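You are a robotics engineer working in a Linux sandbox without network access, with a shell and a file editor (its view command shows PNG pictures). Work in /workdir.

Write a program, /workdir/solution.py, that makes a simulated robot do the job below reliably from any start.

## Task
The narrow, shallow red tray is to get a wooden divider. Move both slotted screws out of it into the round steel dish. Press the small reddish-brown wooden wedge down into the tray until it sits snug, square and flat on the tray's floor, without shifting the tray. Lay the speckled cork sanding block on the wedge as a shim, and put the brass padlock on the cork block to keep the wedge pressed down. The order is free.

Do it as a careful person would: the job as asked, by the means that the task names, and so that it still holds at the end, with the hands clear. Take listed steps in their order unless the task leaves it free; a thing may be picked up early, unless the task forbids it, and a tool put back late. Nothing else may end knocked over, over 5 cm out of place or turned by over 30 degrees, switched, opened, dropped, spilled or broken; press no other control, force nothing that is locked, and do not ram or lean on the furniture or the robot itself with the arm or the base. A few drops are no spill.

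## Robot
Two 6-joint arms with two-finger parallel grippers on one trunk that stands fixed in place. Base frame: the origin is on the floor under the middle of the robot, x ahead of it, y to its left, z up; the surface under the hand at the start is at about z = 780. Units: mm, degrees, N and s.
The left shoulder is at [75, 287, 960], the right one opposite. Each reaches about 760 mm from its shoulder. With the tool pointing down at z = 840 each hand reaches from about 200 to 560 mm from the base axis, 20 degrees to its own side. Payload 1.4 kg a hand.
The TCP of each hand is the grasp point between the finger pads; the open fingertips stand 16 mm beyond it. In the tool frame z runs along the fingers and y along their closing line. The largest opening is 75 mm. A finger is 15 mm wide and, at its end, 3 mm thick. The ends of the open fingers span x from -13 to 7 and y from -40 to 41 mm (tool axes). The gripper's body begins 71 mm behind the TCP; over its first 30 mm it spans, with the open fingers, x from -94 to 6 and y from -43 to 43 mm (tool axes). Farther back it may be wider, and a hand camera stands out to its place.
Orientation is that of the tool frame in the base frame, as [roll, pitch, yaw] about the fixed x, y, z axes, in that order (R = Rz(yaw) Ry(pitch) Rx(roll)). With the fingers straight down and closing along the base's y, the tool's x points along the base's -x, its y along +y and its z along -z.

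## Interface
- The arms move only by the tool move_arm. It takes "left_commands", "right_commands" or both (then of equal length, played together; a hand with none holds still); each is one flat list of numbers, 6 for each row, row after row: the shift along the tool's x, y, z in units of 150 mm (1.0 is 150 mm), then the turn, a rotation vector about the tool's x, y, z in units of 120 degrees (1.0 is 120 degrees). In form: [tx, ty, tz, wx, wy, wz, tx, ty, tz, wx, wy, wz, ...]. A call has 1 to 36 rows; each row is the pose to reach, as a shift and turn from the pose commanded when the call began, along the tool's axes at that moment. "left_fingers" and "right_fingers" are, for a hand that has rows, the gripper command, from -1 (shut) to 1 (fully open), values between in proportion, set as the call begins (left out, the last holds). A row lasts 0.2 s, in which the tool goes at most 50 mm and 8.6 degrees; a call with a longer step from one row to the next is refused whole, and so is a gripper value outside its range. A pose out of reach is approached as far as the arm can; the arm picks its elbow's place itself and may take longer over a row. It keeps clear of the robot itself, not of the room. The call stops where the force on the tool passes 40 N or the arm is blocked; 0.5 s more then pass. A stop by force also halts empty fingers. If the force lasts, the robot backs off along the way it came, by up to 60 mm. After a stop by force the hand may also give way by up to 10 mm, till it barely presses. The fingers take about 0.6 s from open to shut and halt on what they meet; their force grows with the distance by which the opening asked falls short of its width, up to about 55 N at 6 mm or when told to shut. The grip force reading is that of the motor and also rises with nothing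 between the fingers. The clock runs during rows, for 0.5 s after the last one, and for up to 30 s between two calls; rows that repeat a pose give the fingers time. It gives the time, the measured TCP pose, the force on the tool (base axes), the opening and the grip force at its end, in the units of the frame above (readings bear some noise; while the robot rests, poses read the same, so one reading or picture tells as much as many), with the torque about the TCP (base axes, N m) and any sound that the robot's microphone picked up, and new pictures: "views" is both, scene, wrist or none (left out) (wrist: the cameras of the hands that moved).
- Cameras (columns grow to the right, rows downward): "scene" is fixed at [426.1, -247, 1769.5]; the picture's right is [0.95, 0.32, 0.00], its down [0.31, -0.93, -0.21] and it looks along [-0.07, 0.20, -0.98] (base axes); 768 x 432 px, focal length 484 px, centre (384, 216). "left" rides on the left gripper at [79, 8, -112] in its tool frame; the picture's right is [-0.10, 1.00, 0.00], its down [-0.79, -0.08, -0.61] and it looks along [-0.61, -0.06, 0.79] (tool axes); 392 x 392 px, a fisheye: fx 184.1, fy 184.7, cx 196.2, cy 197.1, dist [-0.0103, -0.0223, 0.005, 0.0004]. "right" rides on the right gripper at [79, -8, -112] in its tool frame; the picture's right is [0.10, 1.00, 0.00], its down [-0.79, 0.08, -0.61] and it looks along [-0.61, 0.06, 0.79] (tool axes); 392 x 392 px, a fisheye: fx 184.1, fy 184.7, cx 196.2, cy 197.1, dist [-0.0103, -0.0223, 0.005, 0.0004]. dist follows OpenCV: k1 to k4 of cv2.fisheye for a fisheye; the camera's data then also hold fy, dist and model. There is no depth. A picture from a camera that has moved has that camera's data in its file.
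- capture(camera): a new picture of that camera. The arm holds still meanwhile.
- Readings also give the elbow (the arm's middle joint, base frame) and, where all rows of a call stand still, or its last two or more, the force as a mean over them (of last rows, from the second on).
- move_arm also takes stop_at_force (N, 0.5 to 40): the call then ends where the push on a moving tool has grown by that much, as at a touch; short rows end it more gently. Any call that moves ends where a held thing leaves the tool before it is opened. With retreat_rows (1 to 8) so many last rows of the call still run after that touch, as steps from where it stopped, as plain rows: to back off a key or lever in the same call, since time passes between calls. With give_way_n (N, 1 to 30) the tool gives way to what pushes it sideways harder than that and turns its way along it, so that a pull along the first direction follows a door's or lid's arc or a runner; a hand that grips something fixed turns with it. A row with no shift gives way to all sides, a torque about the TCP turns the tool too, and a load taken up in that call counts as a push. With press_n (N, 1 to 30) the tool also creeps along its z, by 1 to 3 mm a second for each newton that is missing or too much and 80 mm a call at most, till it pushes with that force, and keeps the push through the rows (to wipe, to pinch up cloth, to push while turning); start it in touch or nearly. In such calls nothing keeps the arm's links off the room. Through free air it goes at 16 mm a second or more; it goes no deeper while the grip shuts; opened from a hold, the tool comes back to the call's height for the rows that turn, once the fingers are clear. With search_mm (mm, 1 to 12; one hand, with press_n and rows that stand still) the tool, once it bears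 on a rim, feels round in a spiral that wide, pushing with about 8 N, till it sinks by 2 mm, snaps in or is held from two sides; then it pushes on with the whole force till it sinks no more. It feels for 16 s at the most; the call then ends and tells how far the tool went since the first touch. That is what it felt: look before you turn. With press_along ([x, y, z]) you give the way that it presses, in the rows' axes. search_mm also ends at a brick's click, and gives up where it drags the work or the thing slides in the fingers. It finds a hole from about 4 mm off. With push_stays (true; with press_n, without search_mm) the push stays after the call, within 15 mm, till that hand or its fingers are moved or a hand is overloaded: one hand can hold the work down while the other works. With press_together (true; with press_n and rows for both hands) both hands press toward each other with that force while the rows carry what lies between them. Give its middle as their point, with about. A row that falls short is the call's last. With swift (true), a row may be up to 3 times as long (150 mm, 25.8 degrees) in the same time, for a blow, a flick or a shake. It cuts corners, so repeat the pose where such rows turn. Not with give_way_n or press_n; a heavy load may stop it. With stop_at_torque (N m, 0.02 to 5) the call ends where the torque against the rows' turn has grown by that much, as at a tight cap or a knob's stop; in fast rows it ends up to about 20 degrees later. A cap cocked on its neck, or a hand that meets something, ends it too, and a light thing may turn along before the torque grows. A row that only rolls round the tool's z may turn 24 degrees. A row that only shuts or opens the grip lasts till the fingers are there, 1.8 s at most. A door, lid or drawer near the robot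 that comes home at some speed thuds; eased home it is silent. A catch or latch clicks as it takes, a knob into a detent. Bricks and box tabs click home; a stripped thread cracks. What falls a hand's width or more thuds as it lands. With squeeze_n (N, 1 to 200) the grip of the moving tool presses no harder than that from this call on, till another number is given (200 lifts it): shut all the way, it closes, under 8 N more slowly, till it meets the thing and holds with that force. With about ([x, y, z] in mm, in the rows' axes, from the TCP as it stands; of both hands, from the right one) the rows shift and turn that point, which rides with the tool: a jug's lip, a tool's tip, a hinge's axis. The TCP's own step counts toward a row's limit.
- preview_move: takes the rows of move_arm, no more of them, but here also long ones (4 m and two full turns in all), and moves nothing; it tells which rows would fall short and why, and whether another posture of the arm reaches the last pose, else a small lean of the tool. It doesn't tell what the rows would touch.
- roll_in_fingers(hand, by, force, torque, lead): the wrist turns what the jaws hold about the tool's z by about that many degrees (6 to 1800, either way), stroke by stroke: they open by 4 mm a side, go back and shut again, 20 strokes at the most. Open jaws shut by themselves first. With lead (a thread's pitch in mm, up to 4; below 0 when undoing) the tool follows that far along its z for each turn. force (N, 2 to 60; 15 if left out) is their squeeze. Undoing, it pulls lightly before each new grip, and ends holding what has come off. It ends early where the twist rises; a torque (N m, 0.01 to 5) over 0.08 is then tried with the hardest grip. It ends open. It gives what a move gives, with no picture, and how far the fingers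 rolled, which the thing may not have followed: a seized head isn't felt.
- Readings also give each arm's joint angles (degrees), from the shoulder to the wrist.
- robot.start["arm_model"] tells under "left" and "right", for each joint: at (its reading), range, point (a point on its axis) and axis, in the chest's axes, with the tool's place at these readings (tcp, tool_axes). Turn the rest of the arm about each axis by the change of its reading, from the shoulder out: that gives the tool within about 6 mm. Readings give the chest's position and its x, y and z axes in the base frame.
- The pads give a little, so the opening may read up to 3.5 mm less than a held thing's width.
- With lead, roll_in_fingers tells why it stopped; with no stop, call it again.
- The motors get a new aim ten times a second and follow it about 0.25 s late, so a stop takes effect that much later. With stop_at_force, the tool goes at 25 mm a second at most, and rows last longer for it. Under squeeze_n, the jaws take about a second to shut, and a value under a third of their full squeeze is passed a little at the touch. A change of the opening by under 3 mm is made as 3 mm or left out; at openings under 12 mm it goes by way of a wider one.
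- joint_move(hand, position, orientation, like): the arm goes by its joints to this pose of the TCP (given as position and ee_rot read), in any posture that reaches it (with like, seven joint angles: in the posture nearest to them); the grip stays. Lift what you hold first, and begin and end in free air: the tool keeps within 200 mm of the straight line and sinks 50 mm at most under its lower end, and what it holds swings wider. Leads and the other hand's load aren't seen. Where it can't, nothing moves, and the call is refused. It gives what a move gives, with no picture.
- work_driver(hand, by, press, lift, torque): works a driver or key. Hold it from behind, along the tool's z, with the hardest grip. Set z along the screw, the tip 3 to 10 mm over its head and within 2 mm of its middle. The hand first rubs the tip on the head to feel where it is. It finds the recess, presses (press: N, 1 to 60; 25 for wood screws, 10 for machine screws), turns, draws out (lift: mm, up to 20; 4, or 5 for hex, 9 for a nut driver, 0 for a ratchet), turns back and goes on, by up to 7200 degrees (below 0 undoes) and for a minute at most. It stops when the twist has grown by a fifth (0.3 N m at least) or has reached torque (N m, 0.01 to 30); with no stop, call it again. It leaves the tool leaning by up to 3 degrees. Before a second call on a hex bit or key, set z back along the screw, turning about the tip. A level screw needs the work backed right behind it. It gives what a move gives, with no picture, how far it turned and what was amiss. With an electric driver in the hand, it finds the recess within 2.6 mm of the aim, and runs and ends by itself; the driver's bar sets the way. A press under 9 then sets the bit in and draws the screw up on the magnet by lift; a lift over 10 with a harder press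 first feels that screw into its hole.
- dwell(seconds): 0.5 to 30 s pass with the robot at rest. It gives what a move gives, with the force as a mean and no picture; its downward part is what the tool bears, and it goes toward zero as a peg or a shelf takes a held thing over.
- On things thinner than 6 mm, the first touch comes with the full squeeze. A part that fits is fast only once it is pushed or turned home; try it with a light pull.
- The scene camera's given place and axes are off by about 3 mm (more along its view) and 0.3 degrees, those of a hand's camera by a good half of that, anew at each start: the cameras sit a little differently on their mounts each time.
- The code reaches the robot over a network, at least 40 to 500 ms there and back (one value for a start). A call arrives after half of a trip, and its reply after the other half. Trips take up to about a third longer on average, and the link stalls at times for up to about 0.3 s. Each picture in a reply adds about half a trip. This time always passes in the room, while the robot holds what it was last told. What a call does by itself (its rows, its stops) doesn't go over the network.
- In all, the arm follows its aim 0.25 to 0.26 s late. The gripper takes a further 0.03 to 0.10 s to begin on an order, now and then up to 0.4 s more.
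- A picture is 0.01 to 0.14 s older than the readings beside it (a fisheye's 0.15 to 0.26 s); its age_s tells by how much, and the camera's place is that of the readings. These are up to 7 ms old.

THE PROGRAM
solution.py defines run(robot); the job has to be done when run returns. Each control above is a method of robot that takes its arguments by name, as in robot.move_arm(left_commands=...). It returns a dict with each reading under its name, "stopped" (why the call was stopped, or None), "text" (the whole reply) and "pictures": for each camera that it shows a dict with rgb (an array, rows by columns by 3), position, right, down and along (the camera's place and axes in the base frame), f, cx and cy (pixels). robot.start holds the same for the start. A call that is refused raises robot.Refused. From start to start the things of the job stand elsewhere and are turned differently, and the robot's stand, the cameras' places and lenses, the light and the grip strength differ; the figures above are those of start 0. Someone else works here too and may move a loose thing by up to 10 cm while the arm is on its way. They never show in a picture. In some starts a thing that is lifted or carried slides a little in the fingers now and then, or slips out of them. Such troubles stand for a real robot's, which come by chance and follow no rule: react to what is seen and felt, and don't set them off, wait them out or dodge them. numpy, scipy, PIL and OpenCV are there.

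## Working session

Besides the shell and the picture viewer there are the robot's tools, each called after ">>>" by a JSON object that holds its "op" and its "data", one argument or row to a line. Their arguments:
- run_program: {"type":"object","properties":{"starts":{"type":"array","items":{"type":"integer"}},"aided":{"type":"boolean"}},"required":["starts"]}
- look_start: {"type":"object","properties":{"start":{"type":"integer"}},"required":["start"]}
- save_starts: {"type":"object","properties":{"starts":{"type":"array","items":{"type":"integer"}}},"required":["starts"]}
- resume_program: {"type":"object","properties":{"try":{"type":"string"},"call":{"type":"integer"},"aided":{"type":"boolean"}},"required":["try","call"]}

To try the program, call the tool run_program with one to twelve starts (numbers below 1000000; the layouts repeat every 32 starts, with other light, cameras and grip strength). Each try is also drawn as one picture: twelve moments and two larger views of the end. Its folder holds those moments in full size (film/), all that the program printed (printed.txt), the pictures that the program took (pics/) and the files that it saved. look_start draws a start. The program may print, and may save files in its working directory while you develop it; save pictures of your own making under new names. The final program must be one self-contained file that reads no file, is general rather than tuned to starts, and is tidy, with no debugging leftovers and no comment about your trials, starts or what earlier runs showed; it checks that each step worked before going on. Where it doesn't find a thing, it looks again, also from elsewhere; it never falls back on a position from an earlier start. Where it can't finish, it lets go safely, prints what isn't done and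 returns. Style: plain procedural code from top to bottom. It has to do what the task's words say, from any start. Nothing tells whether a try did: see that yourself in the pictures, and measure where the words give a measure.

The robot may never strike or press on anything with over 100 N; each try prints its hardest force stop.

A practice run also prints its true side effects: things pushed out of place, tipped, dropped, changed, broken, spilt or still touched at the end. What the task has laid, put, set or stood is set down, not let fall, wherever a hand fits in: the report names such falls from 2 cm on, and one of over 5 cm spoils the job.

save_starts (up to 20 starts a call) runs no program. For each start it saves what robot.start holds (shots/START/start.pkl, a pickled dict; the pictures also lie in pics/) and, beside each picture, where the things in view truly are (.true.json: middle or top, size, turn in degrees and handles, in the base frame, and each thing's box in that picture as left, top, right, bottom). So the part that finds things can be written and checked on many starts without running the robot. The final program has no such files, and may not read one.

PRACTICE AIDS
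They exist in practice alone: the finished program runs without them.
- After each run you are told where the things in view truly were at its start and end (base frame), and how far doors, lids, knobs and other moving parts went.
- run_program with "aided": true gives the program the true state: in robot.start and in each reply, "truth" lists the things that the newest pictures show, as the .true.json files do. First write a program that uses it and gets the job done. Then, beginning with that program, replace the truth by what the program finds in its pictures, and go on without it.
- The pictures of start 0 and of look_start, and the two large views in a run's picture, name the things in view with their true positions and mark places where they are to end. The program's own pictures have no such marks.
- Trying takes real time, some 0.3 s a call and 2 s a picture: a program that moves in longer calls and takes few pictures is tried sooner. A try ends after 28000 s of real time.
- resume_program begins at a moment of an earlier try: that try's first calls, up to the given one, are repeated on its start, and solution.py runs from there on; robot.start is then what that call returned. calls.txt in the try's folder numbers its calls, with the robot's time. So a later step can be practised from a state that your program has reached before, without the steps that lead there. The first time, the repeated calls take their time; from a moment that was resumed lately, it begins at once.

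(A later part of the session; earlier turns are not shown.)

```bash
cd /workdir; cat src/c_arm.py src/d_hand.py src/e_map.py
```

```text
# ---------------------------------------------------------------- the arms

SHOULDER_OUT, UPPER_ARM, FOREARM, WRIST_LINK = 20.0, 264.0, 252.2, 73.7
WRIST_TO_TCP = np.array([44.0, 0.0, 166.5])
LOWEST, HIGHEST = np.array([[-140, -80, 15, -74, -85, -116], [165, 110, 155, 101, 85, 116]])
BACKLASH = 0.16
STIFFNESS = np.radians([80, 80, 80, 10, 10, 10])  # N m for each degree by which a joint trails its aim


def joints_for(arm, frames):
    """Joint angles for tool poses (azimuth, shoulder, elbow, pitch, swing, roll)."""
    frames = np.asarray(frames).reshape(-1, 4, 4)
    wrist = frames[:, :3, 3] - frames[:, :3, :3] @ WRIST_TO_TCP - arm["base"]
    azimuth = np.arctan2(wrist[:, 1], wrist[:, 0])
    local = Rotation.from_rotvec(-azimuth[:, None] * UP) * Rotation.from_matrix(frames[:, :3, :3])
    pitch, swing, roll = local.as_euler("YXZ").T
    pitch = pitch % (2 * np.pi)
    out = np.hypot(wrist[:, 0], wrist[:, 1]) - SHOULDER_OUT - WRIST_LINK * np.sin(pitch)
    rise = wrist[:, 2] - WRIST_LINK * np.cos(pitch)
    span = np.hypot(out, rise)
    elbow = np.arccos(np.clip((span ** 2 - UPPER_ARM ** 2 - FOREARM ** 2) / (2 * UPPER_ARM * FOREARM), -1, 1))
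    shoulder = np.arctan2(out, rise) - np.arctan2(FOREARM * np.sin(elbow), UPPER_ARM + FOREARM * np.cos(elbow))
    return np.degrees(np.c_[azimuth, shoulder, elbow, pitch - shoulder - elbow, swing, roll])


def spare_of(joints):
    """How far joint angles keep from the arm's limits, roughly in mm at the tool."""
    return (np.minimum(joints - LOWEST, HIGHEST - joints) * [3, 3, 0.8, 3, 3, 2]).min(-1)


def within_limits(joints):
    """The nearest joint angles that the arm can hold. With its elbow straight it would settle slowly, or jam."""
    bend = np.maximum(LOWEST[2] - joints[:, 2], 0)
    return np.clip(joints + np.outer(bend, [0, -0.49, 1, -0.51, 0, 0]), LOWEST, HIGHEST)


def links_at(arm, joints):
    """The tool's pose at these joint angles, each joint's axis, and a point on it."""
    axes, point, spins, points = np.eye(3), arm["base"], [], []
    links = ([SHOULDER_OUT, 0, 0], UP * UPPER_ARM, UP * FOREARM, UP * WRIST_LINK, np.zeros(3), WRIST_TO_TCP)
    for angle, index, link in zip(joints, (2, 1, 1, 1, 0, 2), links):
        spins.append(axes[:, index])
        points.append(point)
        axes = axes @ turn(np.eye(3)[index] * angle)
        point = point + axes @ link
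    return pose(point, axes=axes), np.array(spins), np.array(points)


def tool_at(arm, joints):
    return links_at(arm, joints)[0]


def slopes_at(arm, joints):
    """How the tool shifts and turns for a degree of each joint."""
    tool, spins, points = links_at(arm, joints)
    return np.c_[np.radians(np.cross(spins, tool[:3, 3] - points)), spins].T


def tool_pose(position, heading, lean):
    """Fingers down, the camera behind them as seen along heading, and the tips leaning that way by lean."""
    return pose(position, axes=turn(UP * heading) @ turn([0, 180 - lean, 0]))


def play_at(joints):
    """How far each joint trails its aim. The shoulder's friction grows with its load."""
    return np.array([0.15 + BACKLASH, 0.45 + 0.5 * np.sin(np.radians(max(joints[1], 0))), 0.3, 0.22, 0.28, 0.27])


def note_readings(arm, reply, turned_at=None):
    """Takes the joints from a reply. The first joint's link trails its motor by the backlash."""
    hand = arm["hand"]
    axes = Rotation.from_euler("xyz", reply[hand + "_ee_rot"], degrees=True).as_matrix()
    joints = joints_for(arm, pose(reply[hand + "_position"], axes=axes))[0]
    link = arm.get("joints", joints)[0] if turned_at is None else turned_at
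    joints[0] = np.clip(link, joints[0] - BACKLASH, joints[0] + BACKLASH)
    arm.update(joints=joints, gap=reply[hand + "_finger_gap"],
               force=np.array(reply.get(hand + "_mean force", reply[hand + "_wrist_force"])))


def new_arm(start, hand):
    base = np.array(start["arm_model"][hand]["point"][0]) * [1, 1, 0] + start["chest position"]
    arm = {"hand": hand, "base": base, "lag": np.zeros(6), "held": None}
    note_readings(arm, start)
    return arm


def send(robot, arm, aims, hold=2, fingers=None, **options):
    """Plays joint aims as rows, and keeps track of how far each joint's aim is ahead of it."""
    hand = arm["hand"]
    path = [arm["joints"] + arm["lag"]]
    for aim in aims:
        step = change_between(tool_at(arm, path[-1]), tool_at(arm, aim))
        bend = abs(aim - path[-1])[2] / (4 if arm["held"] else 8)
        parts = int(max(np.linalg.norm(step[:3]) / 40, np.linalg.norm(step[3:]) / 7, bend)) + 1
        path += list(np.linspace(path[-1], aim, parts + 1)[1:])
    path += [path[-1]] * hold
    if fingers is not None:
        options[hand + "_fingers"] = float(np.clip(fingers / 37.5 - 1, -1, 1))
    done, reply = 0, {"stopped": None}
    while done < len(path) - 1 and not reply["stopped"]:
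        origin, rows = np.linalg.inv(tool_at(arm, path[done])), []
        for aim in path[done + 1:done + 33]:
            local = origin @ tool_at(arm, aim)
            rows += [*(local[:3, 3] / 150), *(turn_of(local[:3, :3]) / 120)]
        done += len(rows) // 6
        reply = robot.move_arm(**{hand + "_commands": [float(value) for value in rows]},
                               **{**options, "views": options.get("views", "none") if done == len(path) - 1 else "none"})
    far = [aim[0] for aim in path[1:] if abs(aim[0] - path[-1][0]) > 1]
    note_readings(arm, reply, far[-1] if far and not reply["stopped"] else None)
    arm["lag"] = np.zeros(6) if reply["stopped"] else path[-1] - arm["joints"]
    return reply


def follow(robot, arm, frames, touching=False, **options):
    """Takes the tool's reading through these poses, aiming each joint ahead by what its friction holds back."""
    path = within_limits(joints_for(arm, frames))
    now, way, aims = arm["joints"], np.zeros(6), []
    for joints in path:
        moving = abs(joints - now) > 0.06
        way, now = np.where(moving, np.sign(joints - now), way), np.where(moving, joints, now)
        aims.append(now + way * play_at(joints))
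    before = arm["joints"]
    reply = send(robot, arm, aims, hold=2 if min(before[2], path[:, 2].min()) > 25 else 6, **options)
    if not (reply["stopped"] or touching):
        # What the joints that slid trail beyond their friction is a drift of the aim, mostly a shift.
        slid = (way != 0) & ((abs(arm["joints"] - before) > 0.2) | (np.ptp(path, axis=0) > 1))
        to_joints = np.linalg.inv(slopes_at(arm, arm["joints"]))
        drift = to_joints @ np.diag([1.2, 1.2, 1.2, 0.1, 0.1, 0.1]) ** 2 @ to_joints.T
        play = way * play_at(arm["joints"])
        noise = drift[np.ix_(slid, slid)] + 0.2 ** 2 * np.eye(slid.sum())
        arm["lag"] -= drift[:, slid] @ np.linalg.solve(noise, (arm["lag"] - play)[slid])
        arm["lag"][slid] = np.clip(arm["lag"], play - 0.6, play + 0.6)[slid]
    return reply


def give_of(arm):
    """How far each joint's aim has to be ahead for a newton of push straight down, and the mm that the tool would
    sink by that in free air. Merely aiming the tool lower would let the soft wrist skid."""
    sinking = -slopes_at(arm, arm["joints"])[2]
    give = np.degrees(sinking) / 1000 / STIFFNESS
    return give, sinking @ give


# ---------------------------------------------------------------- the hands' cameras

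# Sections of a finger in the tool frame: z, x of its back edge, thickness.
FINGER = np.array([[16, -4.5, 3.2], [14, -5.6, 4.0], [10, -9.5, 4.5], [6, -12.7, 5.3], [2.5, -16.2, 5.9],
                   [-2.5, -19.5, 6.8], [-7, -22.1, 7.5], [-11, -24.7, 8.7], [-15, -26.9, 10.2], [-19.5, -29.9, 12.2],
                   [-24, -33.1, 14.0], [-28, -35.4, 15.8], [-36, -40, 19.1], [-44, -44.6, 22.5], [-56, -52, 26], [-71, -60, 27]])
FINGER_FRONT = 5.0


def finger_corners(gap, side):
    """For each section of one finger its corners: inner back, inner front, outer front, outer back."""
    z, back, thick = FINGER.T
    front, inner = np.full(len(z), FINGER_FRONT), np.full(len(z), gap / 2)
    return np.stack([np.c_[x, side * y, z] for x, y in
                     ((back, inner), (front, inner), (front, inner + thick), (back, inner + 0.3 * thick))], 1)


def open_fingers():
    edges = []
    for side in (1, -1):
        corners = finger_corners(75, side)
        for line in (corners[:12, 0], corners[:14, 2]):
            for start, end in zip(line, line[1:]):
                edges += edge_pieces(start, end, [1, 0, 0], [-1, 0, 0], False, 100, 0)
    return {"edges": np.array(edges), "corners": np.zeros((1, 3)), "solids": [], "rounding": 0.0, "blur": 0.5}


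SHAPES["fingers"] = open_fingers()


def camera_mount(picture, tool):
    """Where the camera sits on the tool, from the outline of the open fingers in its picture."""
    view, doubt = make_view(picture), spread([2, 2, 2, 0.2, 0.2, 0.2], np.zeros(6))
    fits = [fit({**view, "pose": pose(shift) @ view["pose"]}, {"fingers": tool}, ["fingers"], doubt, reaches=(4,) + FINE)
            for shift in itertools.product((0, -2.5, 2.5), repeat=3)]
    best = max(result["met"]["fingers"][0] for result in fits)
    good = [result["view"]["pose"] for result in fits if result["met"]["fingers"][0] > best - 0.05]
    return np.linalg.inv(tool) @ nudged(view["pose"], np.median([change_between(view["pose"], frame) for frame in good], 0))


def hand_view(picture, tool, mount, gap):
    """The view of a hand's camera, with the hand's own parts masked."""
    lens = lens_of(picture, mount)
    covered = np.zeros(np.shape(picture["rgb"])[:2], np.uint8)
    for side in (1, -1):
        pixels = project(lens, finger_corners(gap, side))
        for near, far in zip(pixels, pixels[1:]):
            cv2.fillConvexPoly(covered, cv2.convexHull(np.vstack([near, far]).round().astype(np.int32)), 1)
    covered[int(project(lens, [-5, 0, -58])[1]):] = 1
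    return make_view(picture, tool @ mount, cv2.dilate(covered, np.ones((3, 3))) > 0)


# ---------------------------------------------------------------- the map

# The map holds the things' poses, the scene camera's pose and each arm's error, with one covariance for them all.
# An arm's error is made of offsets of its joints, a shift in the tool frame, a shift and a turn of its base,
# and a remainder that wanders as the arm changes its posture.
THINGS = ("tray", "dish", "cork", "wedge", "padlock")
ARM_DOUBT = np.array([0.1, 0.5, 0.5, 2.5, 1.2, 0.85, 1, 1, 4.6, 9.5, 2, 2, 0.5, 0.5, 0.5, 1, 1, 1, 0.3, 0.3, 0.3])
WANDER = np.repeat([1.0, 0.37], 3)
SLOTS = dict(zip(("scene", "left", "right") + THINGS, np.split(np.arange(78), [6, 27, 48, 54, 60, 66, 72])))
SLIDING = spread([0.7, 0.1, 0.7, 0.15, 0.8, 0.15])  # how a held thing may move in the tool frame between two looks
ROUGH = np.array([12, 12, 0, 0, 0, 10.0])
TRAY_FLOOR = DISH_FLOOR = BENCH + 4
RESTS_ON = {"screw": "tray", "wedge": "tray", "cork": "wedge", "padlock": "cork"}
GOES_TO = {**RESTS_ON, "screw": "dish"}
RESTS_AT = {"cork": TRAY_FLOOR + 18, "padlock": TRAY_FLOOR + 48}


def new_world(robot):
    start = robot.start
    world = {"robot": robot, "arms": {}, "things": {}, "scene": lens_of(start["pictures"]["scene"])["pose"],
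             "other screws": [], "screw views": [], "in dish": [], "trail": [], "mistakes": [], "failed grips": [],
             "pressed": False, "doubt": spread([3, 3, 5, 0.3, 0.3, 0.3], ARM_DOUBT, ARM_DOUBT, np.zeros(30))}
    for hand in ("left", "right"):
        arm = world["arms"][hand] = new_arm(start, hand)
        arm.update(mount=camera_mount(start["pictures"][hand], tool_at(arm, arm["joints"])), error=np.zeros(21), seen_at=arm["joints"])
    return world


def big_things(world):
    return {name: world["things"][name] for name in THINGS if name in world["things"]}


def error_slopes(arm, joints):
    """How each part of an arm's error moves its tool."""
    tool, zero, one = tool_at(arm, joints), np.zeros((3, 3)), np.eye(3)
    lever = np.radians(np.cross(one, tool[:3, 3] - arm["base"])).T
    return np.hstack([slopes_at(arm, joints), np.block([[tool[:3, :3], one, lever], [zero, zero, one]]), np.eye(6)])


def true_tool(arm, joints=None):
    """Where the tool truly is, now or at these readings of the joints."""
    joints = arm["joints"] if joints is None else joints
    return nudged(tool_at(arm, joints), error_slopes(arm, joints) @ arm["error"])


def reading_for(arm, frame):
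    """What the arm has to read for its tool to be truly at this pose."""
    reading = frame
    for _ in range(3):
        error = error_slopes(arm, joints_for(arm, reading)[0]) @ arm["error"]
        reading = pose(frame[:3, 3] - error[:3], axes=turn(-error[3:]) @ frame[:3, :3])
    return reading


def enter(world, name, frame, deviations=ROUGH):
    """Puts a thing on the map, forgetting where it was."""
    world["things"][name] = frame
    if name in SLOTS:
        slot = SLOTS[name]
        world["doubt"][slot] = world["doubt"][:, slot] = 0
        world["doubt"][slot, slot] = np.square(deviations)


def is_within(frame, other, name, margin=0.0):
    """Whether the pose is over the outline of the named thing, which lies at other."""
    spot = carry(np.linalg.inv(other), frame[:3, 3])
    return cv2.pointPolygonTest(SHAPES[name]["outline"].astype(np.float32), spot[:2].tolist(), True) > -margin


def expected_shift(world, view, camera, pivot, name):
    """The covariance, in pixels, of where a thing shows in the view."""
    points = np.tile(world["things"][name][:3, 3], (2, 1))
    slope = pixel_slopes(view, points, np.eye(2))
    rows = -np.c_[slope, np.radians(np.cross(points - pivot, slope))] @ camera
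    rows[:, SLOTS[name][:3]] += slope
    return rows @ world["doubt"] @ rows.T + 2.0 ** 2 * np.eye(2)


def is_in_view(view, name, things):
    """Whether enough of a thing would show, near and steeply enough, to tell where it is."""
    way = view["pose"][:3, 3] - things[name][:3, 3]
    distance = np.linalg.norm(way)
    if view["dist"] is not None and (distance > 400 or way[2] < 0.2 * distance):
        return False
    pixels = seen_edges(view, name, things[name], things)[1]
    return len(pixels) >= 8 and sample(view["free"], pixels).sum() >= 7


def observe(world, view, camera, pivot, held=None):
    """Corrects the map by a view. Camera tells how the map's unknowns move that view about pivot, and held names a
    thing that moves with it. Gives the corrected view, with the poses of the things that it confirms."""
    things, shifts, moved = big_things(world), {}, set()
    for name, frame in things.items():
        if not is_in_view(view, name, things):
            continue
        doubt = 16 * np.eye(2) if name == held else expected_shift(world, view, camera, pivot, name)
        score, shift = best_shift(view, name, frame, things, min(30, 3.5 * np.sqrt(np.linalg.eigvalsh(doubt)[1])))
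        if score > 0.42:
            shifts[name] = shift

    def fit_all(loose):
        """Fits the things in view, supposing that the loose ones may have been moved, the tray with its wedge."""
        doubt = world["doubt"].copy()
        for name in loose:
            rows = np.eye(78)[SLOTS[name]]
            if name == "tray" and "wedge" in things and held != "wedge" and is_within(things["wedge"], things[name], name):
                rows += np.eye(78)[SLOTS["wedge"]]
            doubt += rows.T @ spread(np.full(6, 4) if name == held else 4 * FLAT) @ rows
        rows = np.vstack([camera] + [np.eye(78)[SLOTS[name]] for name in shifts])
        prior = rows @ doubt @ rows.T + spread(*[[0.2, 0.2, 0.15, 0.07, 0.07, 0.15]] * (len(shifts) + 1))
        return doubt, rows, prior, fit(view, things, list(shifts), prior, pivot, held, shifts, COARSE)

    tried = set()
    while shifts:
        names = list(shifts)
        doubt, rows, prior, result = fit_all(moved)
        trace(world, "fit", view=view, result=result, prior=prior, shifts=dict(shifts))
        met = {name: share for name, (share, _) in result["met"].items()}
        surprise = result["change"] * np.linalg.solve(prior, result["change"])
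        worst = min(names, key=met.get)
        poor = [name for name in names if met[name] < 0.85 and name not in tried | moved]
        if poor:
            worst = min(poor, key=met.get)
            tried.add(worst)
            if fit_all(moved | {worst})[3]["met"][worst][0] > max(met[worst] + 0.13, 0.5):
                moved.add(worst)
        elif met[worst] <= 0.5:
            del shifts[worst]
            moved.discard(worst)
        elif surprise.sum() > 50 and not moved >= set(names):
            moved.add(max(set(names) - moved, key=lambda name: surprise.reshape(-1, 6)[names.index(name) + 1].sum()))
        else:
            break
    else:
        return {**view, "seen": {}}

    world["doubt"] = doubt
    gain = world["doubt"] @ rows.T @ np.linalg.inv(prior)
    world["doubt"] -= gain @ (prior - result["doubt"]) @ gain.T
    world["doubt"] = (world["doubt"] + world["doubt"].T) / 2
    change = gain @ result["change"]
    world["scene"] = nudged(world["scene"], change[SLOTS["scene"]])
    for hand, arm in world["arms"].items():
        arm["error"] = arm["error"] + change[SLOTS[hand]]
    for name in things:
        world["things"][name] = nudged(world["things"][name], change[SLOTS[name]])
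        world["doubt"][SLOTS[name], SLOTS[name]] += (0.2 * FLAT) ** 2 * (name in names)
    return {**result["view"], "seen": {name: result["things"][name] for name in names}}


def look_from_above(world, picture=None):
    picture = picture or world["robot"].capture(camera="scene")["pictures"]["scene"]
    view = make_view(picture, world["scene"])
    return {**observe(world, view, np.eye(78)[SLOTS["scene"]], world["scene"][:3, 3]), "picture": picture, "arm": None}


def notice_slide(world, arm, view):
    """Looks whether the held thing has slid far along the pads, or turned between them."""
    name, tool = arm["held"], true_tool(arm)
    frame, things = tool @ arm["in_hand"], big_things(world)
    score = refine(view, name, frame, things, np.ones(6), FINE)[0]
    if score < 0.75:
        starts = [nudged(frame, np.r_[0, 0, 0, angle * tool[:3, 1]]) for angle in (0, -12, 12, -24, 24)]
        best, slid = max((refine(view, name, start, things, np.full(6, 3), COARSE) for start in starts), key=lambda trial: trial[0])
        if best > max(score + 0.15, 0.65):
            trace(world, "slid", score=score, best=best, change=change_between(frame, slid))
            arm.update(in_hand=np.linalg.inv(tool) @ slid, slack=spread(np.full(6, 2)))


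def look(world, arm, picture=None):
    """Corrects the map, and the pose of what the hand holds, by a picture of that hand's camera."""
    hand = arm["hand"]
    picture = picture or world["robot"].capture(camera=hand)["pictures"][hand]
    travelled = np.linalg.norm((arm["joints"] - arm["seen_at"]) * [1, 1, 0.7, 0.5, 0.7, 0.5])
    world["doubt"][SLOTS[hand][-6:], SLOTS[hand][-6:]] += WANDER ** 2 * (travelled / 50 + 0.1)
    arm["seen_at"] = arm["joints"]
    camera = np.zeros((6, 78))
    camera[:, SLOTS[hand]] = error_slopes(arm, arm["joints"])
    tool = true_tool(arm)
    held, axes = arm["held"], np.kron(np.eye(2), tool[:3, :3])
    view = hand_view(picture, tool, arm["mount"], arm["gap"])
    if held in ("wedge", "cork"):
        notice_slide(world, arm, view)
    if held in THINGS:
        enter(world, held, tool @ arm["in_hand"])
        world["doubt"][np.ix_(SLOTS[held], SLOTS[held])] = axes @ (arm["slack"] + SLIDING) @ axes.T
    view = observe(world, view, camera, tool[:3, 3], held)
    if held in view["seen"]:
        arm["in_hand"] = arm["mount"] @ np.linalg.inv(view["pose"]) @ view["seen"][held]
        arm["slack"] = axes.T @ world["doubt"][np.ix_(SLOTS[held], SLOTS[held])] @ axes
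    world["things"].pop(held, None)
    trace(world, "look", arm=arm, view=view)
    return {**view, "picture": picture, "arm": arm}


def look_again(world, view):
    """Reads a view's picture anew, for things that have been put on the map since."""
    if view["arm"] is None:
        view.update(look_from_above(world, view["picture"]))
    else:
        view.update(look(world, view["arm"], view["picture"]))
```

```bash
cd /workdir; cat src/f_plan.py src/g_move.py
```

```text
# ---------------------------------------------------------------- choosing arms and grips

# Ways to grip: the point between the pads and the hand's heading in the thing's frame, the width there, and a cost.
GRIPS = {"wedge": [((1, 2.5), 75, 45.5, 0), ((2, 1.5), 3, 37, 4)],
         "cork": [((0, 0), 0, 62, 0), ((-18, 0), 0, 62, 5), ((18, 0), 0, 62, 5)],
         "padlock": [((0, 2), 90, 40, 0)]}
TIP_HEIGHT = {"screw": 6.5, "wedge": 9, "cork": 10, "padlock": 4.5}
SQUEEZE = {"screw": 12, "wedge": 30, "cork": 25, "padlock": 35}
LEANS = (-20, -10, 0, 10, 18, 24, 30, 35, 39, 43)
HEADINGS = range(-180, 180, 15)


def box_points(xs, ys, zs):
    return np.stack(np.meshgrid(xs, ys, zs), -1).reshape(-1, 3).astype(float)


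HAND_BODY = np.vstack([box_points([70, 88, 106], [-28, -14, 0, 14, 28], [-138, -121, -104]),
                       box_points([-94, -44, 6], [-43, 0, 43], [-101, -71])])


def finger_points(gap):
    """Points on both fingers. They touch a little beyond where they are seen to end."""
    corners = np.vstack([finger_corners(gap, side) for side in (1, -1)]) + [1.2, 0, 1.3]
    return np.concatenate([corners, (corners + np.roll(corners, 1, 1))[:, ::2] / 2], 1).reshape(-1, 3)


def tips_at(point, heading, lean, depth=0.0):
    """The tool pose that has the fingertips as low as the point, and the pads' lowest depth mm around it."""
    axes = tool_pose(np.zeros(3), heading, lean)[:3, :3]
    pinch, lowest = axes @ [max(0, 6 - 0.8 * depth), 0, 17 - 0.55 * depth], (finger_points(0) @ axes[2]).min()
    return pose(point - np.array([pinch[0], pinch[1], lowest]), axes=axes)


TIP_POSES = np.array([tips_at(np.zeros(3), heading, lean, 5) for heading in HEADINGS for lean in LEANS[2:]])


def underside(name, frame):
    return carry(frame, SHAPES[name].get("skin", SHAPES[name]["corners"]))[:, 2].min()


def is_lying(screw):
    return abs(screw[2, 2]) < 0.7


def grips_on(name, frame):
    """Ways to grip a thing: tool poses, the thing's poses in the tool frame once gripped, widths, openings and costs.
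    A hand canted sideways reaches farther, and rolls the thing into line with its pads."""
    resting, frame = frame, frame if name == "screw" else pose(frame[:3, 3], yaw_of(frame))
    floor, depth = underside(name, frame), SHAPES[name]["height"] - TIP_HEIGHT[name]
    tips, cants, margins = floor + TIP_HEIGHT[name], (0,), (18, 9)
    if name != "screw":
        cants = (0, -10, 10, -15, 15) if name == "cork" else (0, -9, 9)
        ways = [(carry(frame, [*point, 0]), yaw_of(frame) + heading + back, width, cost)
                for point, heading, width, cost in GRIPS[name] for back in (0, 180)]
    elif not is_lying(frame):
        ways = [(frame[:3, 3], heading, 10, 0) for heading in HEADINGS]
    else:
        # A lying screw is pinched by its shank, across it if the arm can.
        axis, tips, depth, margins = np.degrees(np.arctan2(frame[1, 2], frame[0, 2])), floor + 1.6, 4, (7, 3.5)
        ways = [(frame[:3, 3], axis + heading, min(10 + abs(wrap(heading, 180)) / 5, 16), (wrap(heading, 180) / 25) ** 2)
                for heading in HEADINGS]
    grips = []
    for (point, heading, width, cost), lean, cant in itertools.product(ways, LEANS, cants):
        upright = tips_at([*point[:2], tips], heading, lean, depth)
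        pinch = pose([*point[:2], tips + depth / 2], heading)
        tool = resting @ np.linalg.inv(frame) @ pinch @ pose(axes=turn([cant, 0, 0])) @ np.linalg.inv(pinch) @ upright
        cost += abs(cant) * (0.6 if name == "cork" else 1.5)
        for margin, tight in zip(margins, (0, 2.5)):
            grips.append((tool, np.linalg.inv(upright) @ frame, width, min(75, width + margin), cost + tight))
    return [np.array(column) for column in zip(*grips)]


def strain(arm, frames):
    """What it costs an arm to hold its tool at these poses. Stretched out it moves coarsely."""
    frames, error = np.array(frames), arm["error"]
    frames[:, :3, 3] += 15 * UP - error[9:12] - error[15:18] - frames[:, :3, :3] @ error[6:9]
    joints = joints_for(arm, frames) - error[:6]
    spare = spare_of(joints)
    lean = np.degrees(np.arccos(np.clip(-frames[:, 2, 2], -1, 1)))
    cost = (lean / 25) ** 2 + (np.maximum(55 - joints[:, 2], 0) / 14) ** 2 + (joints[:, 5] / 95) ** 4
    cost += (np.maximum(joints[:, 3] - 75, 0) / 10) ** 2 + 6 * ramp(spare, 10, 0) ** 2
    return np.where(spare > 0, cost, np.inf)


def obstacles(world, ignore=()):
    listed = list(world["things"].items()) + [("screw", frame) for frame in world["other screws"]]
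    return [(name, frame) for name, frame in listed if not any(frame is world["things"].get(n) for n in ignore)]


def room_around(world, frames, points, ignore):
    """For each tool pose, the least distance from these points of the hand to a thing."""
    spots = points @ frames[:, :3, :3].transpose(0, 2, 1) + frames[:, None, :3, 3]
    least = np.full(spots.shape[:2], np.inf)
    for name, frame in obstacles(world, ignore):
        local = carry(np.linalg.inv(frame), spots)
        near = (abs(local) < abs(SHAPES[name]["corners"]).max(0) + 50).all(-1)
        for normals, offsets in SHAPES[name]["solids"]:
            least[near] = np.minimum(least[near], (local[near] @ normals.T - offsets).max(1))
    return least.min(1), spots[..., 2].min(1) - BENCH


def effort(world, arm, frames, gaps, ignore):
    """The strain of these tool poses, and more where the hand, at any of these openings, comes close to something."""
    frames = np.asarray(frames)
    cost = strain(arm, frames)
    able = np.isfinite(cost)
    if able.any():
        fingers = room_around(world, frames[able], np.vstack([finger_points(gap) for gap in gaps]), ignore)[0]
        body = np.minimum(*room_around(world, frames[able], HAND_BODY, ()))
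        cost[able] += np.where((fingers > 0) & (body > 5), 3 * ramp(fingers, 7, 0) ** 2 + 4 * ramp(body, 25, 5) ** 2, np.inf)
    return cost


def wedge_middle(world):
    return carry(world["things"]["wedge"], [0.5, 0.8, 0])


def places_for(world, name):
    """The poses in which a thing may end, with their costs. The wedge spans the tray as a divider."""
    things, height = world["things"], SHAPES[name]["height"]
    tray = things["tray"]
    if name == "wedge":
        return [(pose([*tray[:2, 3], TRAY_FLOOR + height / 2], yaw_of(tray) + yaw), 0) for yaw in (-90, 90)]
    middle = pose([*wedge_middle(world)[:2], RESTS_AT[name] + height / 2], yaw_of(tray))
    balance = pose([0, -7 if name == "padlock" else 0, 0])
    return [(middle @ pose(yaw=yaw) @ balance, 0.6 * (yaw % 90 != 0)) for yaw in HEADINGS]


def tips_over(point):
    """Tool poses of all headings and leans with the fingertips at this point."""
    return TIP_POSES + pose(point) - np.eye(4)


def endings(world, name, in_hand, spot):
    """The tool poses that leave a held thing in its place, or on the given spot of the bench, with their costs."""
    if name == "screw" and spot is not None:
        return tips_over(spot[:3, 3] + UP), np.zeros(len(TIP_POSES))
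    if name == "screw":
        offsets = np.vstack([circle(7, 4), circle(27, 8)])
        points = level(world["things"]["dish"][:2, 3] + offsets, DISH_FLOOR + 16)
        taken = [any(apart(pose(point), other) < 9 for other in world["in dish"]) for point in points]
        costs = np.linalg.norm(offsets, axis=1) / 7 - 1 + 3 * np.array(taken)
        return np.vstack([tips_over(point) for point in points]), np.repeat(costs, len(TIP_POSES))
    frames, costs = zip(*(places_for(world, name) if spot is None else [(spot, 0)]))
    return np.array(frames) @ np.linalg.inv(in_hand), np.array(costs, float)


def ending_costs(world, arm, name, in_hand, width, spot):
    frames, costs = endings(world, name, in_hand, spot)
    return costs + effort(world, arm, frames, [width + 4], (name, GOES_TO[name]) if spot is None else (name,))


def best_plan(world, name, frame, spot=None):
    """The cheapest way to take a thing from this pose to its place, or to the spot."""
    tools, in_hands, widths, openings, costs = grips_on(name, frame)
    for failed in world["failed grips"]:
        near = np.linalg.norm(tools[:, :3, 3] - failed[:3, 3], axis=1) < 25
        costs = costs + 2 * near * ((tools[:, :3, :3] * failed[:3, :3]).sum((1, 2)) > 2.9)
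    best = {"cost": np.inf}
    for arm in world["arms"].values():
        taking = costs.astype(float)
        for width, opening in set(zip(widths, openings)):
            alike = (widths == width) & (openings == opening)
            taking[alike] += effort(world, arm, tools[alike], np.linspace(width - 6, opening, 4), (name,))
        for index in np.argsort(taking)[:1 if name == "screw" else None]:
            if taking[index] >= best["cost"]:
                break
            cost = taking[index] + ending_costs(world, arm, name, in_hands[index], widths[index], spot).min()
            if cost < best["cost"]:
                best = {"cost": cost, "name": name, "arm": arm, "grip": np.linalg.inv(frame) @ tools[index],
                        "in_hand": in_hands[index], "width": widths[index], "opening": openings[index], "spot": spot}
    return best


def free_spots(world, name):
    """Spots of bare bench with room for the thing and the fingers, the most central first."""
    grid = bench_grid(10)
    bare = sample(world["overview"]["like"]["bench"], project(world["overview"], grid)) > 0.5
    bare = cv2.medianBlur(bare.astype(np.uint8), 3)
    for other, frame in obstacles(world, (name,)):
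        corners = (carry(frame, SHAPES[other]["corners"])[:, :2] - grid[0, 0, :2]) / 10
        cv2.fillConvexPoly(bare, cv2.convexHull(corners.round().astype(np.int32)), 0)
    room = 10 * cv2.distanceTransform(np.pad(bare, 1), cv2.DIST_L2, 5)[1:-1, 1:-1]
    spots = grid[room > np.linalg.norm(SHAPES[name]["outline"], axis=1).max() + 20]
    chosen = []
    for spot in sorted(spots, key=lambda spot: np.hypot(spot[0] - 350, 0.7 * spot[1])):
        if len(chosen) < 4 and all(np.linalg.norm(spot - other) > 70 for other in chosen):
            chosen.append(spot)
    return chosen


def plan_transfer(world, name, aside):
    """Chooses arm and grip for a thing. If it is to go aside, or no single grip will do, it is put on a free spot."""
    frame = world["things"][name]
    best = {"cost": np.inf} if aside else best_plan(world, name, frame)
    for point in free_spots(world, name) if best["cost"] > 11 else []:
        for yaw in range(0, 1 if name == "screw" else YAW_RANGE[name], 30):
            spot = pose(point + UP * SHAPES[name]["height"] / 2, yaw)
            plan = best_plan(world, name, frame, spot)
            if plan["cost"] + 4 < best["cost"]:
                plan["cost"] += 4 + best_plan(world, name, spot)["cost"]
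                best = plan if plan["cost"] < best["cost"] else best
    trace(world, "plan", name=name, plan=best)
    return best if np.isfinite(best["cost"]) else None


# ---------------------------------------------------------------- moving and looking

def run_path(world, arm, frames, **options):
    """Takes the tool through these poses and looks. The view tells under "stopped" what cut the move short."""
    reply = follow(world["robot"], arm, [reading_for(arm, frame) for frame in frames], views="wrist", **options)
    view, things = look(world, arm, reply["pictures"].get(arm["hand"])), big_things(world)
    if not view["seen"] and any(is_in_view(view, name, things) for name in things):
        # The arm may not have come to rest when the picture was taken.
        trace(world, "again")
        view = look(world, arm, send(world["robot"], arm, [], hold=4, views="wrist")["pictures"].get(arm["hand"]))
    return {**view, "stopped": reply["stopped"]}


def line(start, end, step):
    change = change_between(start, end)
    count = int(max(np.linalg.norm(change[:3]) / step, np.linalg.norm(change[3:]) / 4)) + 2
    return [nudged(start, change * share) for share in np.linspace(0, 1, count + 1)[1:]]


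def glide(world, arm, goal, **options):
    return run_path(world, arm, line(true_tool(arm), goal, 7), **options)


def lift_needed(world, arm, frame, clear):
    """By how much this tool pose is too low for the hand and its load to pass clear over everything."""
    points = np.vstack([HAND_BODY, finger_points(arm["gap"])])
    if arm["held"]:
        corners = SHAPES[arm["held"]]["corners"]
        corners = np.vstack([corners, SHAPES[arm["held"]].get("shackle", corners)])
        between = (corners[:, None] * 3 + corners[None]).reshape(-1, 3) / 4
        points = np.vstack([points, carry(arm["in_hand"], between)])
    points = carry(frame, points)
    need = BENCH + 35 - points[:, 2].min()
    for name, other in obstacles(world):
        local = carry(np.linalg.inv(other), points)
        top = carry(other, SHAPES[name]["corners"])[:, 2].max()
        for normals, offsets in SHAPES[name]["solids"]:
            over = (local @ normals[:-2].T - offsets[:-2]).max(1) < 30
            need = max(need, np.max(top + clear - points[over, 2], initial=need))
    return max(need, 0.0)


def travel(world, arm, goal, **options):
    """Goes straight across to the goal, or swings there by the joints if the straight way is out of reach.
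    An empty hand passes high over the things, a load is carried low. An outstretched arm dips on its way."""
    start, last = true_tool(arm), joints_for(arm, reading_for(arm, goal))[0]
    count = int(max(apart(start, goal) / 20, abs(last - arm["joints"]).max() / 5)) + 2
    swung = np.array([true_tool(arm, joints) for joints in np.linspace(arm["joints"], last, count)])
    frames = swung.copy()
    frames[:, :3, 3] = np.linspace(start[:3, 3], goal[:3, 3], count)
    joints = joints_for(arm, [reading_for(arm, frame) for frame in frames])
    spare = spare_of(joints)
    if spare.min() < min(spare[0], spare[-1], 20) - 2:
        frames[:, :2, 3] = swung[:, :2, 3]
    clear = {None: 35, "screw": 22}.get(arm["held"], 15) + 12 * ramp(joints[:, 2].min(), 50, 25)
    lifts = np.array([lift_needed(world, arm, frame, clear) for frame in frames])
    lifts = (lifts - 8 * np.maximum(abs(np.arange(count) - np.arange(count)[:, None]) - 1, 0)).max(1)
    frames = [lifted(frame, lift) for frame, lift in zip(frames, lifts)]
    return run_path(world, arm, line(start, frames[0], 12) + frames[1:] + line(frames[-1], goal, 12), **options)


def set_fingers(world, arm, gap, **options):
    return send(world["robot"], arm, [], fingers=gap, **options)


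def park(world, hands=("left", "right")):
    """Takes these arms out of the way and out of the scene camera's view."""
    for hand in hands:
        arm = world["arms"][hand]
        aside = tool_pose([260, 440 if hand == "left" else -440, 990], 0, 10)
        if apart(true_tool(arm), aside) > 40:
            if true_tool(arm)[2, 3] < BENCH + 110:
                glide(world, arm, lifted(true_tool(arm), BENCH + 120 - true_tool(arm)[2, 3]))
            travel(world, arm, aside)


def take_turn(world, arm):
    park(world, [hand for hand in world["arms"] if hand != arm["hand"]])


def viewpoint(world, point, height, arms=None):
    """An arm, and a tool pose this high from which its camera has a steep view of the point."""
    best = (np.inf, None, None)
    for arm in arms or world["arms"].values():
        way = point[:2] - arm["base"][:2]
        heading = np.degrees(np.arctan2(way[1], way[0]))
        for back in range(0, 200, 25):
            frames = [tool_pose([*(point[:2] - back * unit(way)), height], heading, lean) for lean in (0, 10, 20, 30)]
            costs = strain(arm, frames) + (back / 50) ** 2 + 2 * (apart(true_tool(arm), frames[0]) > 200)
            if costs.min() < best[0]:
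                best = (costs.min(), arm, frames[costs.argmin()])
    return best[1:]


def inspect(world, point, height=BENCH + 90):
    """Looks at a point from close by, with the open hand that gets there best."""
    arm, frame = viewpoint(world, point, height)
    if arm is None:
        return look_from_above(world)
    take_turn(world, arm)
    return travel(world, arm, frame, fingers=75)
```

```bash
cd /workdir; cat src/h_find.py src/i_hand.py
```

```text
# ---------------------------------------------------------------- finding things

LEANING = np.array([5, 5, 5, 8, 8, 5.0])


def floors_for(world, name):
    """The heights on which a thing may rest, each with the thing that it then rests on."""
    things = world["things"]
    below = RESTS_ON.get(name)
    if below not in things:
        return [(BENCH, None)]
    return [(BENCH, None), (TRAY_FLOOR if below == "tray" else things[below][2, 3] + SHAPES[below]["height"] / 2, below)]


def is_over(name, frame, other, place):
    """Whether some part of a thing's outline is over another thing."""
    corners = carry(frame, level(SHAPES[name]["outline"], 0))
    points = np.vstack([corners, (corners + np.roll(corners, 1, 0)) / 2, frame[:3, 3]])
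    return any(is_within(pose(point), place, other, 2) for point in points)


def leaning_poses(view, name, frame, others):
    """Poses near this one in which a thing that has fallen may lean on another, each with its likeness."""
    found = []
    for tilt in ((0, 0, 0), (9, 0, 0), (-9, 0, 0), (0, 9, 0), (0, -9, 0)):
        start = pose(on_plane(view, project(view, frame[:3, 3]), frame[2, 3] + 4), axes=frame[:3, :3] @ turn(tilt))
        found.append(refine(view, name, start, others, LEANING, (7, 5, 5) + FINE))
    return [(score, leaning) for score, leaning in found
            if 4 < tilt_of(leaning) < 30 and underside(name, leaning) > underside(name, frame) - 3]


def spot_thing(world, view, name, near=None, radius=0.0):
    """Searches a view for a thing, and puts it on the map if it is there."""
    things = world["things"]
    others = {other: frame for other, frame in big_things(world).items() if other != name}
    under = list(others) if name in RESTS_ON else []
    best = (0.55, None, None)
    for floor, below in floors_for(world, name):
        area = (near, radius) if below is None else (others[below][:3, 3], 70)
        trials = [(score, frame) for score, frame in search(view, name, others, *area, floor)
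                  if view["arm"] or not any(name == other and apart(frame, place) < 20 for other, place in world["mistakes"])]
        for rank, (score, frame) in enumerate(sorted(trials, key=lambda trial: -trial[0])):
            on = {other for other in under if is_within(frame, others[other], other, 8)}
            if score > best[0] and (below in on if below else not on):
                best = (score, frame, ROUGH if not below else [12, 12, 1.5, 2, 2, 10])
            if view["arm"] and rank < 3 and any(is_over(name, frame, other, others[other]) for other in under):
                for score, leaning in leaning_poses(view, name, frame, others):
                    best = (score - 0.06, leaning, LEANING) if score - 0.06 > best[0] else best
    trace(world, "spot", name=name, score=best[0], frame=best[1], view=view)
    if best[1] is not None:
        enter(world, name, *best[1:])
        look_again(world, view)
    return best[1] is not None


def is_covered(world, name):
    """The things that the map has on top of this one."""
    things = world["things"]
    return [other for other in ("padlock", "cork", "wedge") if other in things and name in things
            and underside(other, things[other]) > things[name][2, 3] - 4 and other != name
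            and things[other][2, 3] > things[name][2, 3] and is_over(other, things[other], name, things[name])]


def survey(world):
    """Looks over the whole bench with the arms out of the way, for whatever isn't where the map has it."""
    park(world)
    view = world["overview"] = look_from_above(world)
    for name in THINGS:
        if name not in view["seen"] and not is_covered(world, name):
            spot_thing(world, view, name)
    return view


def check_padlock_turn(world, view):
    """The padlock's body is nearly square, so this tries whether it fits the view better turned round."""
    trials = [refine(view, "padlock", view["seen"]["padlock"] @ pose(yaw=yaw), big_things(world), 4 * FLAT, (5,) + FINE)
              for yaw in (0, 90, 180, 270)]
    score, frame = max(trials, key=lambda trial: trial[0])
    trace(world, "turns", scores=np.array([trial[0] for trial in trials]))
    if score > trials[0][0] + 0.08:
        enter(world, "padlock", frame)
        look_again(world, view)


def edges_meet(world, view, name):
    """Whether the view has edges all along those of a thing, whose colour may not stand out from what is behind it."""
    share, count = fit(view, big_things(world), [name], spread(np.zeros(6), 1.5 * FLAT))["met"][name]
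    return share > 0.72 and count >= 15


def sight(world, view, name):
    """Whether the view shows the thing, where the map has it or moved from there, maybe with what it lies on."""
    things = world["things"]
    if name == "screw":
        return sight_screw(world, view)
    if name not in view["seen"] and edges_meet(world, view, name):
        view["seen"][name] = things[name]
    if name not in view["seen"]:
        below = RESTS_ON.get(name)
        if below in things and name in is_covered(world, below):
            sight(world, view, below)
        spot_thing(world, view, name, things[name][:3, 3], 150)
    elif name == "padlock":
        check_padlock_turn(world, view)
    return name in view["seen"]


def find(world, name, trail=()):
    """Finds a thing that isn't where the map has it: along its trail, then in the overview, then all over the bench."""
    world["things"].pop(name, None)
    sweep = [np.array([x, y, BENCH]) for x in (380, 560) for y in (0, -180, 180, -360, 360)]
    for point in [*trail, None, *sweep]:
        if point is None:
            survey(world)
        else:
            spot_thing(world, inspect(world, point, BENCH + 135), name, point, 200)
        if name in world["things"]:
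            return
    raise RuntimeError(f"the {name} can't be found")


def view_of(world, name, height):
    """A close view that shows the thing."""
    for _ in range(3):
        if name not in world["things"]:
            find(world, name)
        point = world["things"][name][:3, 3]
        view = inspect(world, point, height)
        if sight(world, view, name) and apart(world["things"][name], pose(point)) < 30:
            return view
        if name not in view["seen"]:
            world["mistakes"].append((name, world["things"].pop(name)))
    raise RuntimeError(f"the {name} can't be seen from close by")


def screws_in(world, view, near, below):
    """What looks like a screw in a view, in the tray or else on the bench around a point, the best match first."""
    things, floor = big_things(world), TRAY_FLOOR if below else BENCH

    def can_be(spot):
        if below:
            return is_within(pose(spot), things[below], below, -4)
        return not (any(is_within(pose(spot), things[other], other, 5) for other in things)
                    or hidden(spot + level(circle(2, 4), 0), view["pose"][:3, 3], None, things).any())

    spots = [spot for spot in blobs(view, "screw", floor + 5, near, 130, 80) if can_be(spot)]
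    trials = [match_screw([view], screw_poses(spot, floor), 8) for spot in spots[:8]]
    chosen = []
    for score, frame in sorted(trials, key=lambda trial: -trial[0]):
        if score > 0.55 and can_be(frame[:3, 3]) and all(apart(frame, other) > 10 for _, other in chosen):
            chosen.append((score, frame))
    trace(world, "screws", found=chosen, view=view)
    return chosen


def shows(world, view, frame):
    """Whether nothing stands between the camera and a screw at this pose."""
    return (sample(view["free"], project(view, carry(frame, SHAPES["screw"]["corners"]))).min() > 0.5
            and not hidden(frame[None, :3, 3] + 2 * UP, view["pose"][:3, 3], None, big_things(world))[0])


def earlier_views(world):
    """The views in which the screw was studied, placed by the tray as the map has that now."""
    return [{**view, "pose": world["things"]["tray"] @ np.linalg.inv(view["seen"]["tray"]) @ view["pose"]}
            for view in world["screw views"] if "tray" in view["seen"]]


def study_screw(world, frame):
    """One view can mislead about a screw that has fallen over, so this matches it in views from several sides.
    Gives how well it fits, and its pose."""
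    for shift in level(circle(55, 3), 0):
        view = inspect(world, frame[:3, 3] + shift, BENCH + 70)
        if shows(world, view, frame):
            world["screw views"].append(view)
    views = earlier_views(world) or world["screw views"][-1:]
    return match_screw(views, screw_poses(frame[:3, 3], underside("screw", frame)), 10) if views else (0.0, frame)


def sure_screws(world, view, near, places):
    """The screws that a view shows in these places, if the first of them bears a closer look."""
    for below in places:
        found = screws_in(world, view, near, below)
        for score, frame in found[:2]:
            world["screw views"] = []
            if score < 0.92 or tilt_of(frame) > 30:
                score, frame = study_screw(world, frame)
                trace(world, "screws", found=[(score, frame)], view=view)
            if score > (0.65 if below else 0.78):
                return [frame] + [other for fit, other in found if fit > 0.7 and apart(other, frame) > 11]
    return []


def sight_screw(world, view):
    """Whether the view shows the screw resting as the map has it. Corrects its place."""
    frame, studied = world["things"]["screw"], earlier_views(world) if "tray" in view["seen"] else []
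    if not shows(world, view, frame):
        return bool(studied)
    frame = match_screw(studied + [view], [frame], 8)[1]
    score = match_screw([view], [frame], 2)[0]
    trace(world, "screw", score=score, frame=frame)
    if studied or score > 0.65:
        world["things"]["screw"] = frame
    # Right under the hand a screw mirrors that, and a lying one may hardly show.
    low = true_tool(view["arm"])[2, 3] < BENCH + 55
    if world["screw views"]:
        return score > 0.35 or low
    rival = match_screw([view], screw_poses(frame[:3, 3], underside("screw", frame)), 8)[0]
    return score > max(0.4, rival - (0.3 if low else 0.08))


def find_screws(world):
    """The screws in the tray. If one is missing, it is sought where it may have been left, and all around."""
    view = view_of(world, "tray", BENCH + 90)
    middle = world["things"]["tray"][:3, 3]
    screws = sure_screws(world, view, middle, ["tray"])
    for point in [*world["trail"], middle, *(middle + level(circle(110, 6), 0))]:
        if screws or len(world["in dish"]) >= 2:
            break
        screws = sure_screws(world, inspect(world, point, BENCH + 80), point, ["tray", None])
    return screws


# ---------------------------------------------------------------- taking and putting

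def is_close(miss, side, limits):
    """Whether a miss is within the limits: level and square to side, along side, in height, and in yaw."""
    side = unit(side[:2])
    return (abs(np.array([miss[:2] @ [-side[1], side[0]], miss[:2] @ side, miss[2], miss[5]])) < limits).all()


def rise(world, arm, height, **options):
    return glide(world, arm, lifted(true_tool(arm), height), **options)


def holds(world, arm, width, view=None):
    """Whether the jaws still have the thing between them. After a stop they are first given time to shut."""
    if view is not None and view["stopped"]:
        set_fingers(world, arm, 0, hold=6)
    return (2.0 if arm["held"] == "screw" else width - 7) < arm["gap"] < width + 7


def give_up_hold(world, plan):
    arm = plan["arm"]
    arm["held"] = None
    set_fingers(world, arm, plan["opening"])
    rise(world, arm, 50)


def bear_down(world, arm, depth):
    """Lets the tool sink by depth, or else push straight down on what it meets."""
    give, sinks = give_of(arm)
    start = arm["joints"] + arm["lag"]
    reply = send(world["robot"], arm, np.linspace(start, start + give * depth / sinks, 4)[1:], views="wrist")
    return {**look(world, arm, reply["pictures"].get(arm["hand"])), "stopped": reply["stopped"]}


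def settle(world, arm, goal):
    """Brings the fingertips right down to the goal's height, then takes any push off, so that they drag nothing."""
    for _ in range(3):
        high = true_tool(arm)[2, 3] - goal[2, 3]
        if high > 0.9:
            bear_down(world, arm, high - 0.3)
    play = play_at(arm["joints"])
    send(world["robot"], arm, [arm["joints"] + 0.4 * np.clip(arm["lag"], -play, play)])


def reach_for(world, plan):
    """Brings the open fingers around a thing in stages, looking at each. Tells what went amiss, if anything."""
    arm, name, things = plan["arm"], plan["name"], world["things"]
    planned, above = things[name], SHAPES[name]["height"] - TIP_HEIGHT[name] + 9
    view = travel(world, arm, lifted(planned @ plan["grip"], 60), fingers=75)
    for height, limits in ((60, [12, 12, 12, 8]), (above, [3, 2.5, 3.5, 3]), (0, [3, 2.5, 2, 3])):
        for attempt in range(8):
            blind = height == 0 and (name == "screw" or not is_in_view(view, name, big_things(world)))
            if view["stopped"] or not (blind or sight(world, view, name)):
                return "lost"
            if apart(things[name], planned) > (25 if height == 60 else 7) or abs(change_between(planned, things[name])[5]) > 15:
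                return "moved"
            goal = lifted(things[name] @ plan["grip"], height)
            miss = change_between(goal, true_tool(arm))
            trace(world, "miss", what=f"take {name} {height:.0f}", miss=miss, goal=goal, arm=arm)
            if is_close(miss, goal[:3, 1], np.multiply(limits, 1 + 0.15 * attempt)):
                break
            if attempt == 7:
                return "missed"
            view = glide(world, arm, goal, fingers=plan["opening"])
        planned = things[name]
    if name == "screw" and is_lying(planned):
        settle(world, arm, goal)
        trace(world, "miss", what="sunk", miss=change_between(goal, true_tool(arm)), goal=goal, arm=arm)
    return None


def take(world, plan):
    """Grips a thing and lifts it. If that fails, the hand ends open and above it."""
    arm, name, width = plan["arm"], plan["name"], plan["width"]
    take_turn(world, arm)
    amiss = reach_for(world, plan)
    if amiss:
        rise(world, arm, max(10, BENCH + 90 - true_tool(arm)[2, 3]))
        return amiss
    set_fingers(world, arm, 0, squeeze_n=SQUEEZE[name])
    plan["origin"] = world["things"].pop(name)
    goal = plan["origin"] @ plan["grip"]
    offset = (goal[:3, 3] - true_tool(arm)[:3, 3]) @ goal[:3, :3] * [1, 0, 1]
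    arm.update(held=name, in_hand=pose(offset) @ plan["in_hand"], slack=spread([1.5, 1.5, 1.5, 2, 2, 4]))
    trace(world, "grip", arm=arm)
    if holds(world, arm, width) and holds(world, arm, width, rise(world, arm, 20)):
        return "held"
    give_up_hold(world, plan)
    return "dropped"


def put(world, plan):
    """Carries what the hand holds to its place, or to the plan's spot, sets it down and lets go."""
    arm, name, width, spot = plan["arm"], plan["name"], plan["width"], plan["spot"]
    below = GOES_TO[name] if spot is None else None
    snug = below == "tray"

    def goal_at(height):
        return lifted(endings(world, name, arm["in_hand"], spot)[0][way], height)

    # The cork would hide the wedge from right above it, so the first look at that is from the side.
    way, sighted = None, False
    for attempt in range(5):
        costs = ending_costs(world, arm, name, arm["in_hand"], width, spot)
        way = way if way is not None and costs[way] < costs.min() + 2 else costs.argmin()
        goal = goal_at(25)
        if sighted and apart(goal, true_tool(arm)) < 12:
            break
        if below and (attempt == 4 or not np.isfinite(costs[way])):
            return "no place"
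        if below == "wedge" and not sighted:
            sides = [pose(shift * goal[:3, 1]) @ goal for shift in (-80, 80)]
            goal = sides[np.argmin(strain(arm, sides) + [apart(side, true_tool(arm)) / 60 for side in sides])]
        view = travel(world, arm, goal)
        if not holds(world, arm, width, view):
            return "dropped"
        sighted = below is None or (sighted and below == "wedge") or sight(world, view, below)
        if not sighted:
            sight(world, look_from_above(world), below)

    for height, limits in ((25, [8, 8, 8, 6]), (12, [3, 1.3, 3, 1.5] if snug else [3, 3, 3.5, 4])):
        for attempt in range(9):
            if not holds(world, arm, width, view):
                return "dropped"
            goal = goal_at(height)
            miss = change_between(goal, true_tool(arm))
            trace(world, "miss", what=f"put {name} {height:.0f}", miss=miss, goal=goal, arm=arm)
            if is_close(miss, world["things"]["tray"][:3, 1], np.multiply(limits, 1 + 0.1 * attempt)):
                break
            view = glide(world, arm, goal)
        if below and np.linalg.norm(miss[:3]) > 15:
            return "no place"

    view = glide(world, arm, goal_at(1), touching=True)
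    for _ in range(0 if name == "screw" else 3):
        miss = change_between(goal_at(0), true_tool(arm))
        trace(world, "miss", what=f"put {name} down", miss=miss, goal=goal_at(0), arm=arm)
        if miss[2] < 1 or view["stopped"]:
            break
        view = bear_down(world, arm, min(miss[2], 4) + 1)
    if not holds(world, arm, width, view):
        return "dropped"

    frame, rest = true_tool(arm) @ arm["in_hand"], goal_at(0) @ arm["in_hand"]
    set_fingers(world, arm, arm["gap"] + (7 if snug else 11))
    arm["held"] = None
    if name != "screw":
        enter(world, name, pose([*frame[:2, 3], rest[2, 3]], yaw_of(frame)), [2, 2, 1, 2, 2, 3])
    elif below:
        world["in dish"].append(frame)
    rise(world, arm, 22)
    view = rise(world, arm, 25, fingers=75)
    trace(world, "placed", name=name, view=view, arm=arm)
    return "placed" if name == "screw" or sight(world, view, name) else "lost"


def press_wedge(world):
    """Pushes straight down on the wedge with shut fingertips. Tells whether the push was firm."""
    def over_wedge():
        return tips_over(wedge_middle(world) + UP * SHAPES["wedge"]["height"] / 2)

    costs = {hand: effort(world, arm, over_wedge(), [0], ("wedge",)) + (apart(true_tool(arm), over_wedge()[0]) > 150)
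             for hand, arm in world["arms"].items()}
    hand = min(costs, key=lambda hand: costs[hand].min())
    arm, way = world["arms"][hand], costs[hand].argmin()
    take_turn(world, arm)
    if not sight(world, travel(world, arm, lifted(over_wedge()[way], 40), fingers=75), "wedge"):
        return False
    glide(world, arm, lifted(over_wedge()[way], 16), fingers=0)
    glide(world, arm, lifted(over_wedge()[way], 5))

    start, (give, _) = arm["joints"] + arm["lag"], give_of(arm)
    for force in (5, 11):
        reply = send(world["robot"], arm, np.linspace(arm["joints"] + arm["lag"], start + force * give, 5)[1:], hold=4)
        trace(world, "press", arm=arm, force=force)
        steady = not reply["stopped"] and apart(true_tool(arm), over_wedge()[way]) < 10
        if not steady:
            break
    firm = steady and arm["force"][2] > 6
    if firm:
        send(world["robot"], arm, start + np.outer([14, 17, 20, 22, 22, 22, 19, 16, 13, 10, 7, 4, 2, 0], give))
    if not firm or abs(arm["joints"] + arm["lag"] - start).max() > 0.1:
        send(world["robot"], arm, np.linspace(arm["joints"] + arm["lag"], start, 9)[1:])
    trace(world, "press", arm=arm, force=1)
    rise(world, arm, 20)
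    view = rise(world, arm, 20, fingers=75)
    trace(world, "press", arm=arm, force=0)
    return sight(world, view, "wedge") and firm
```

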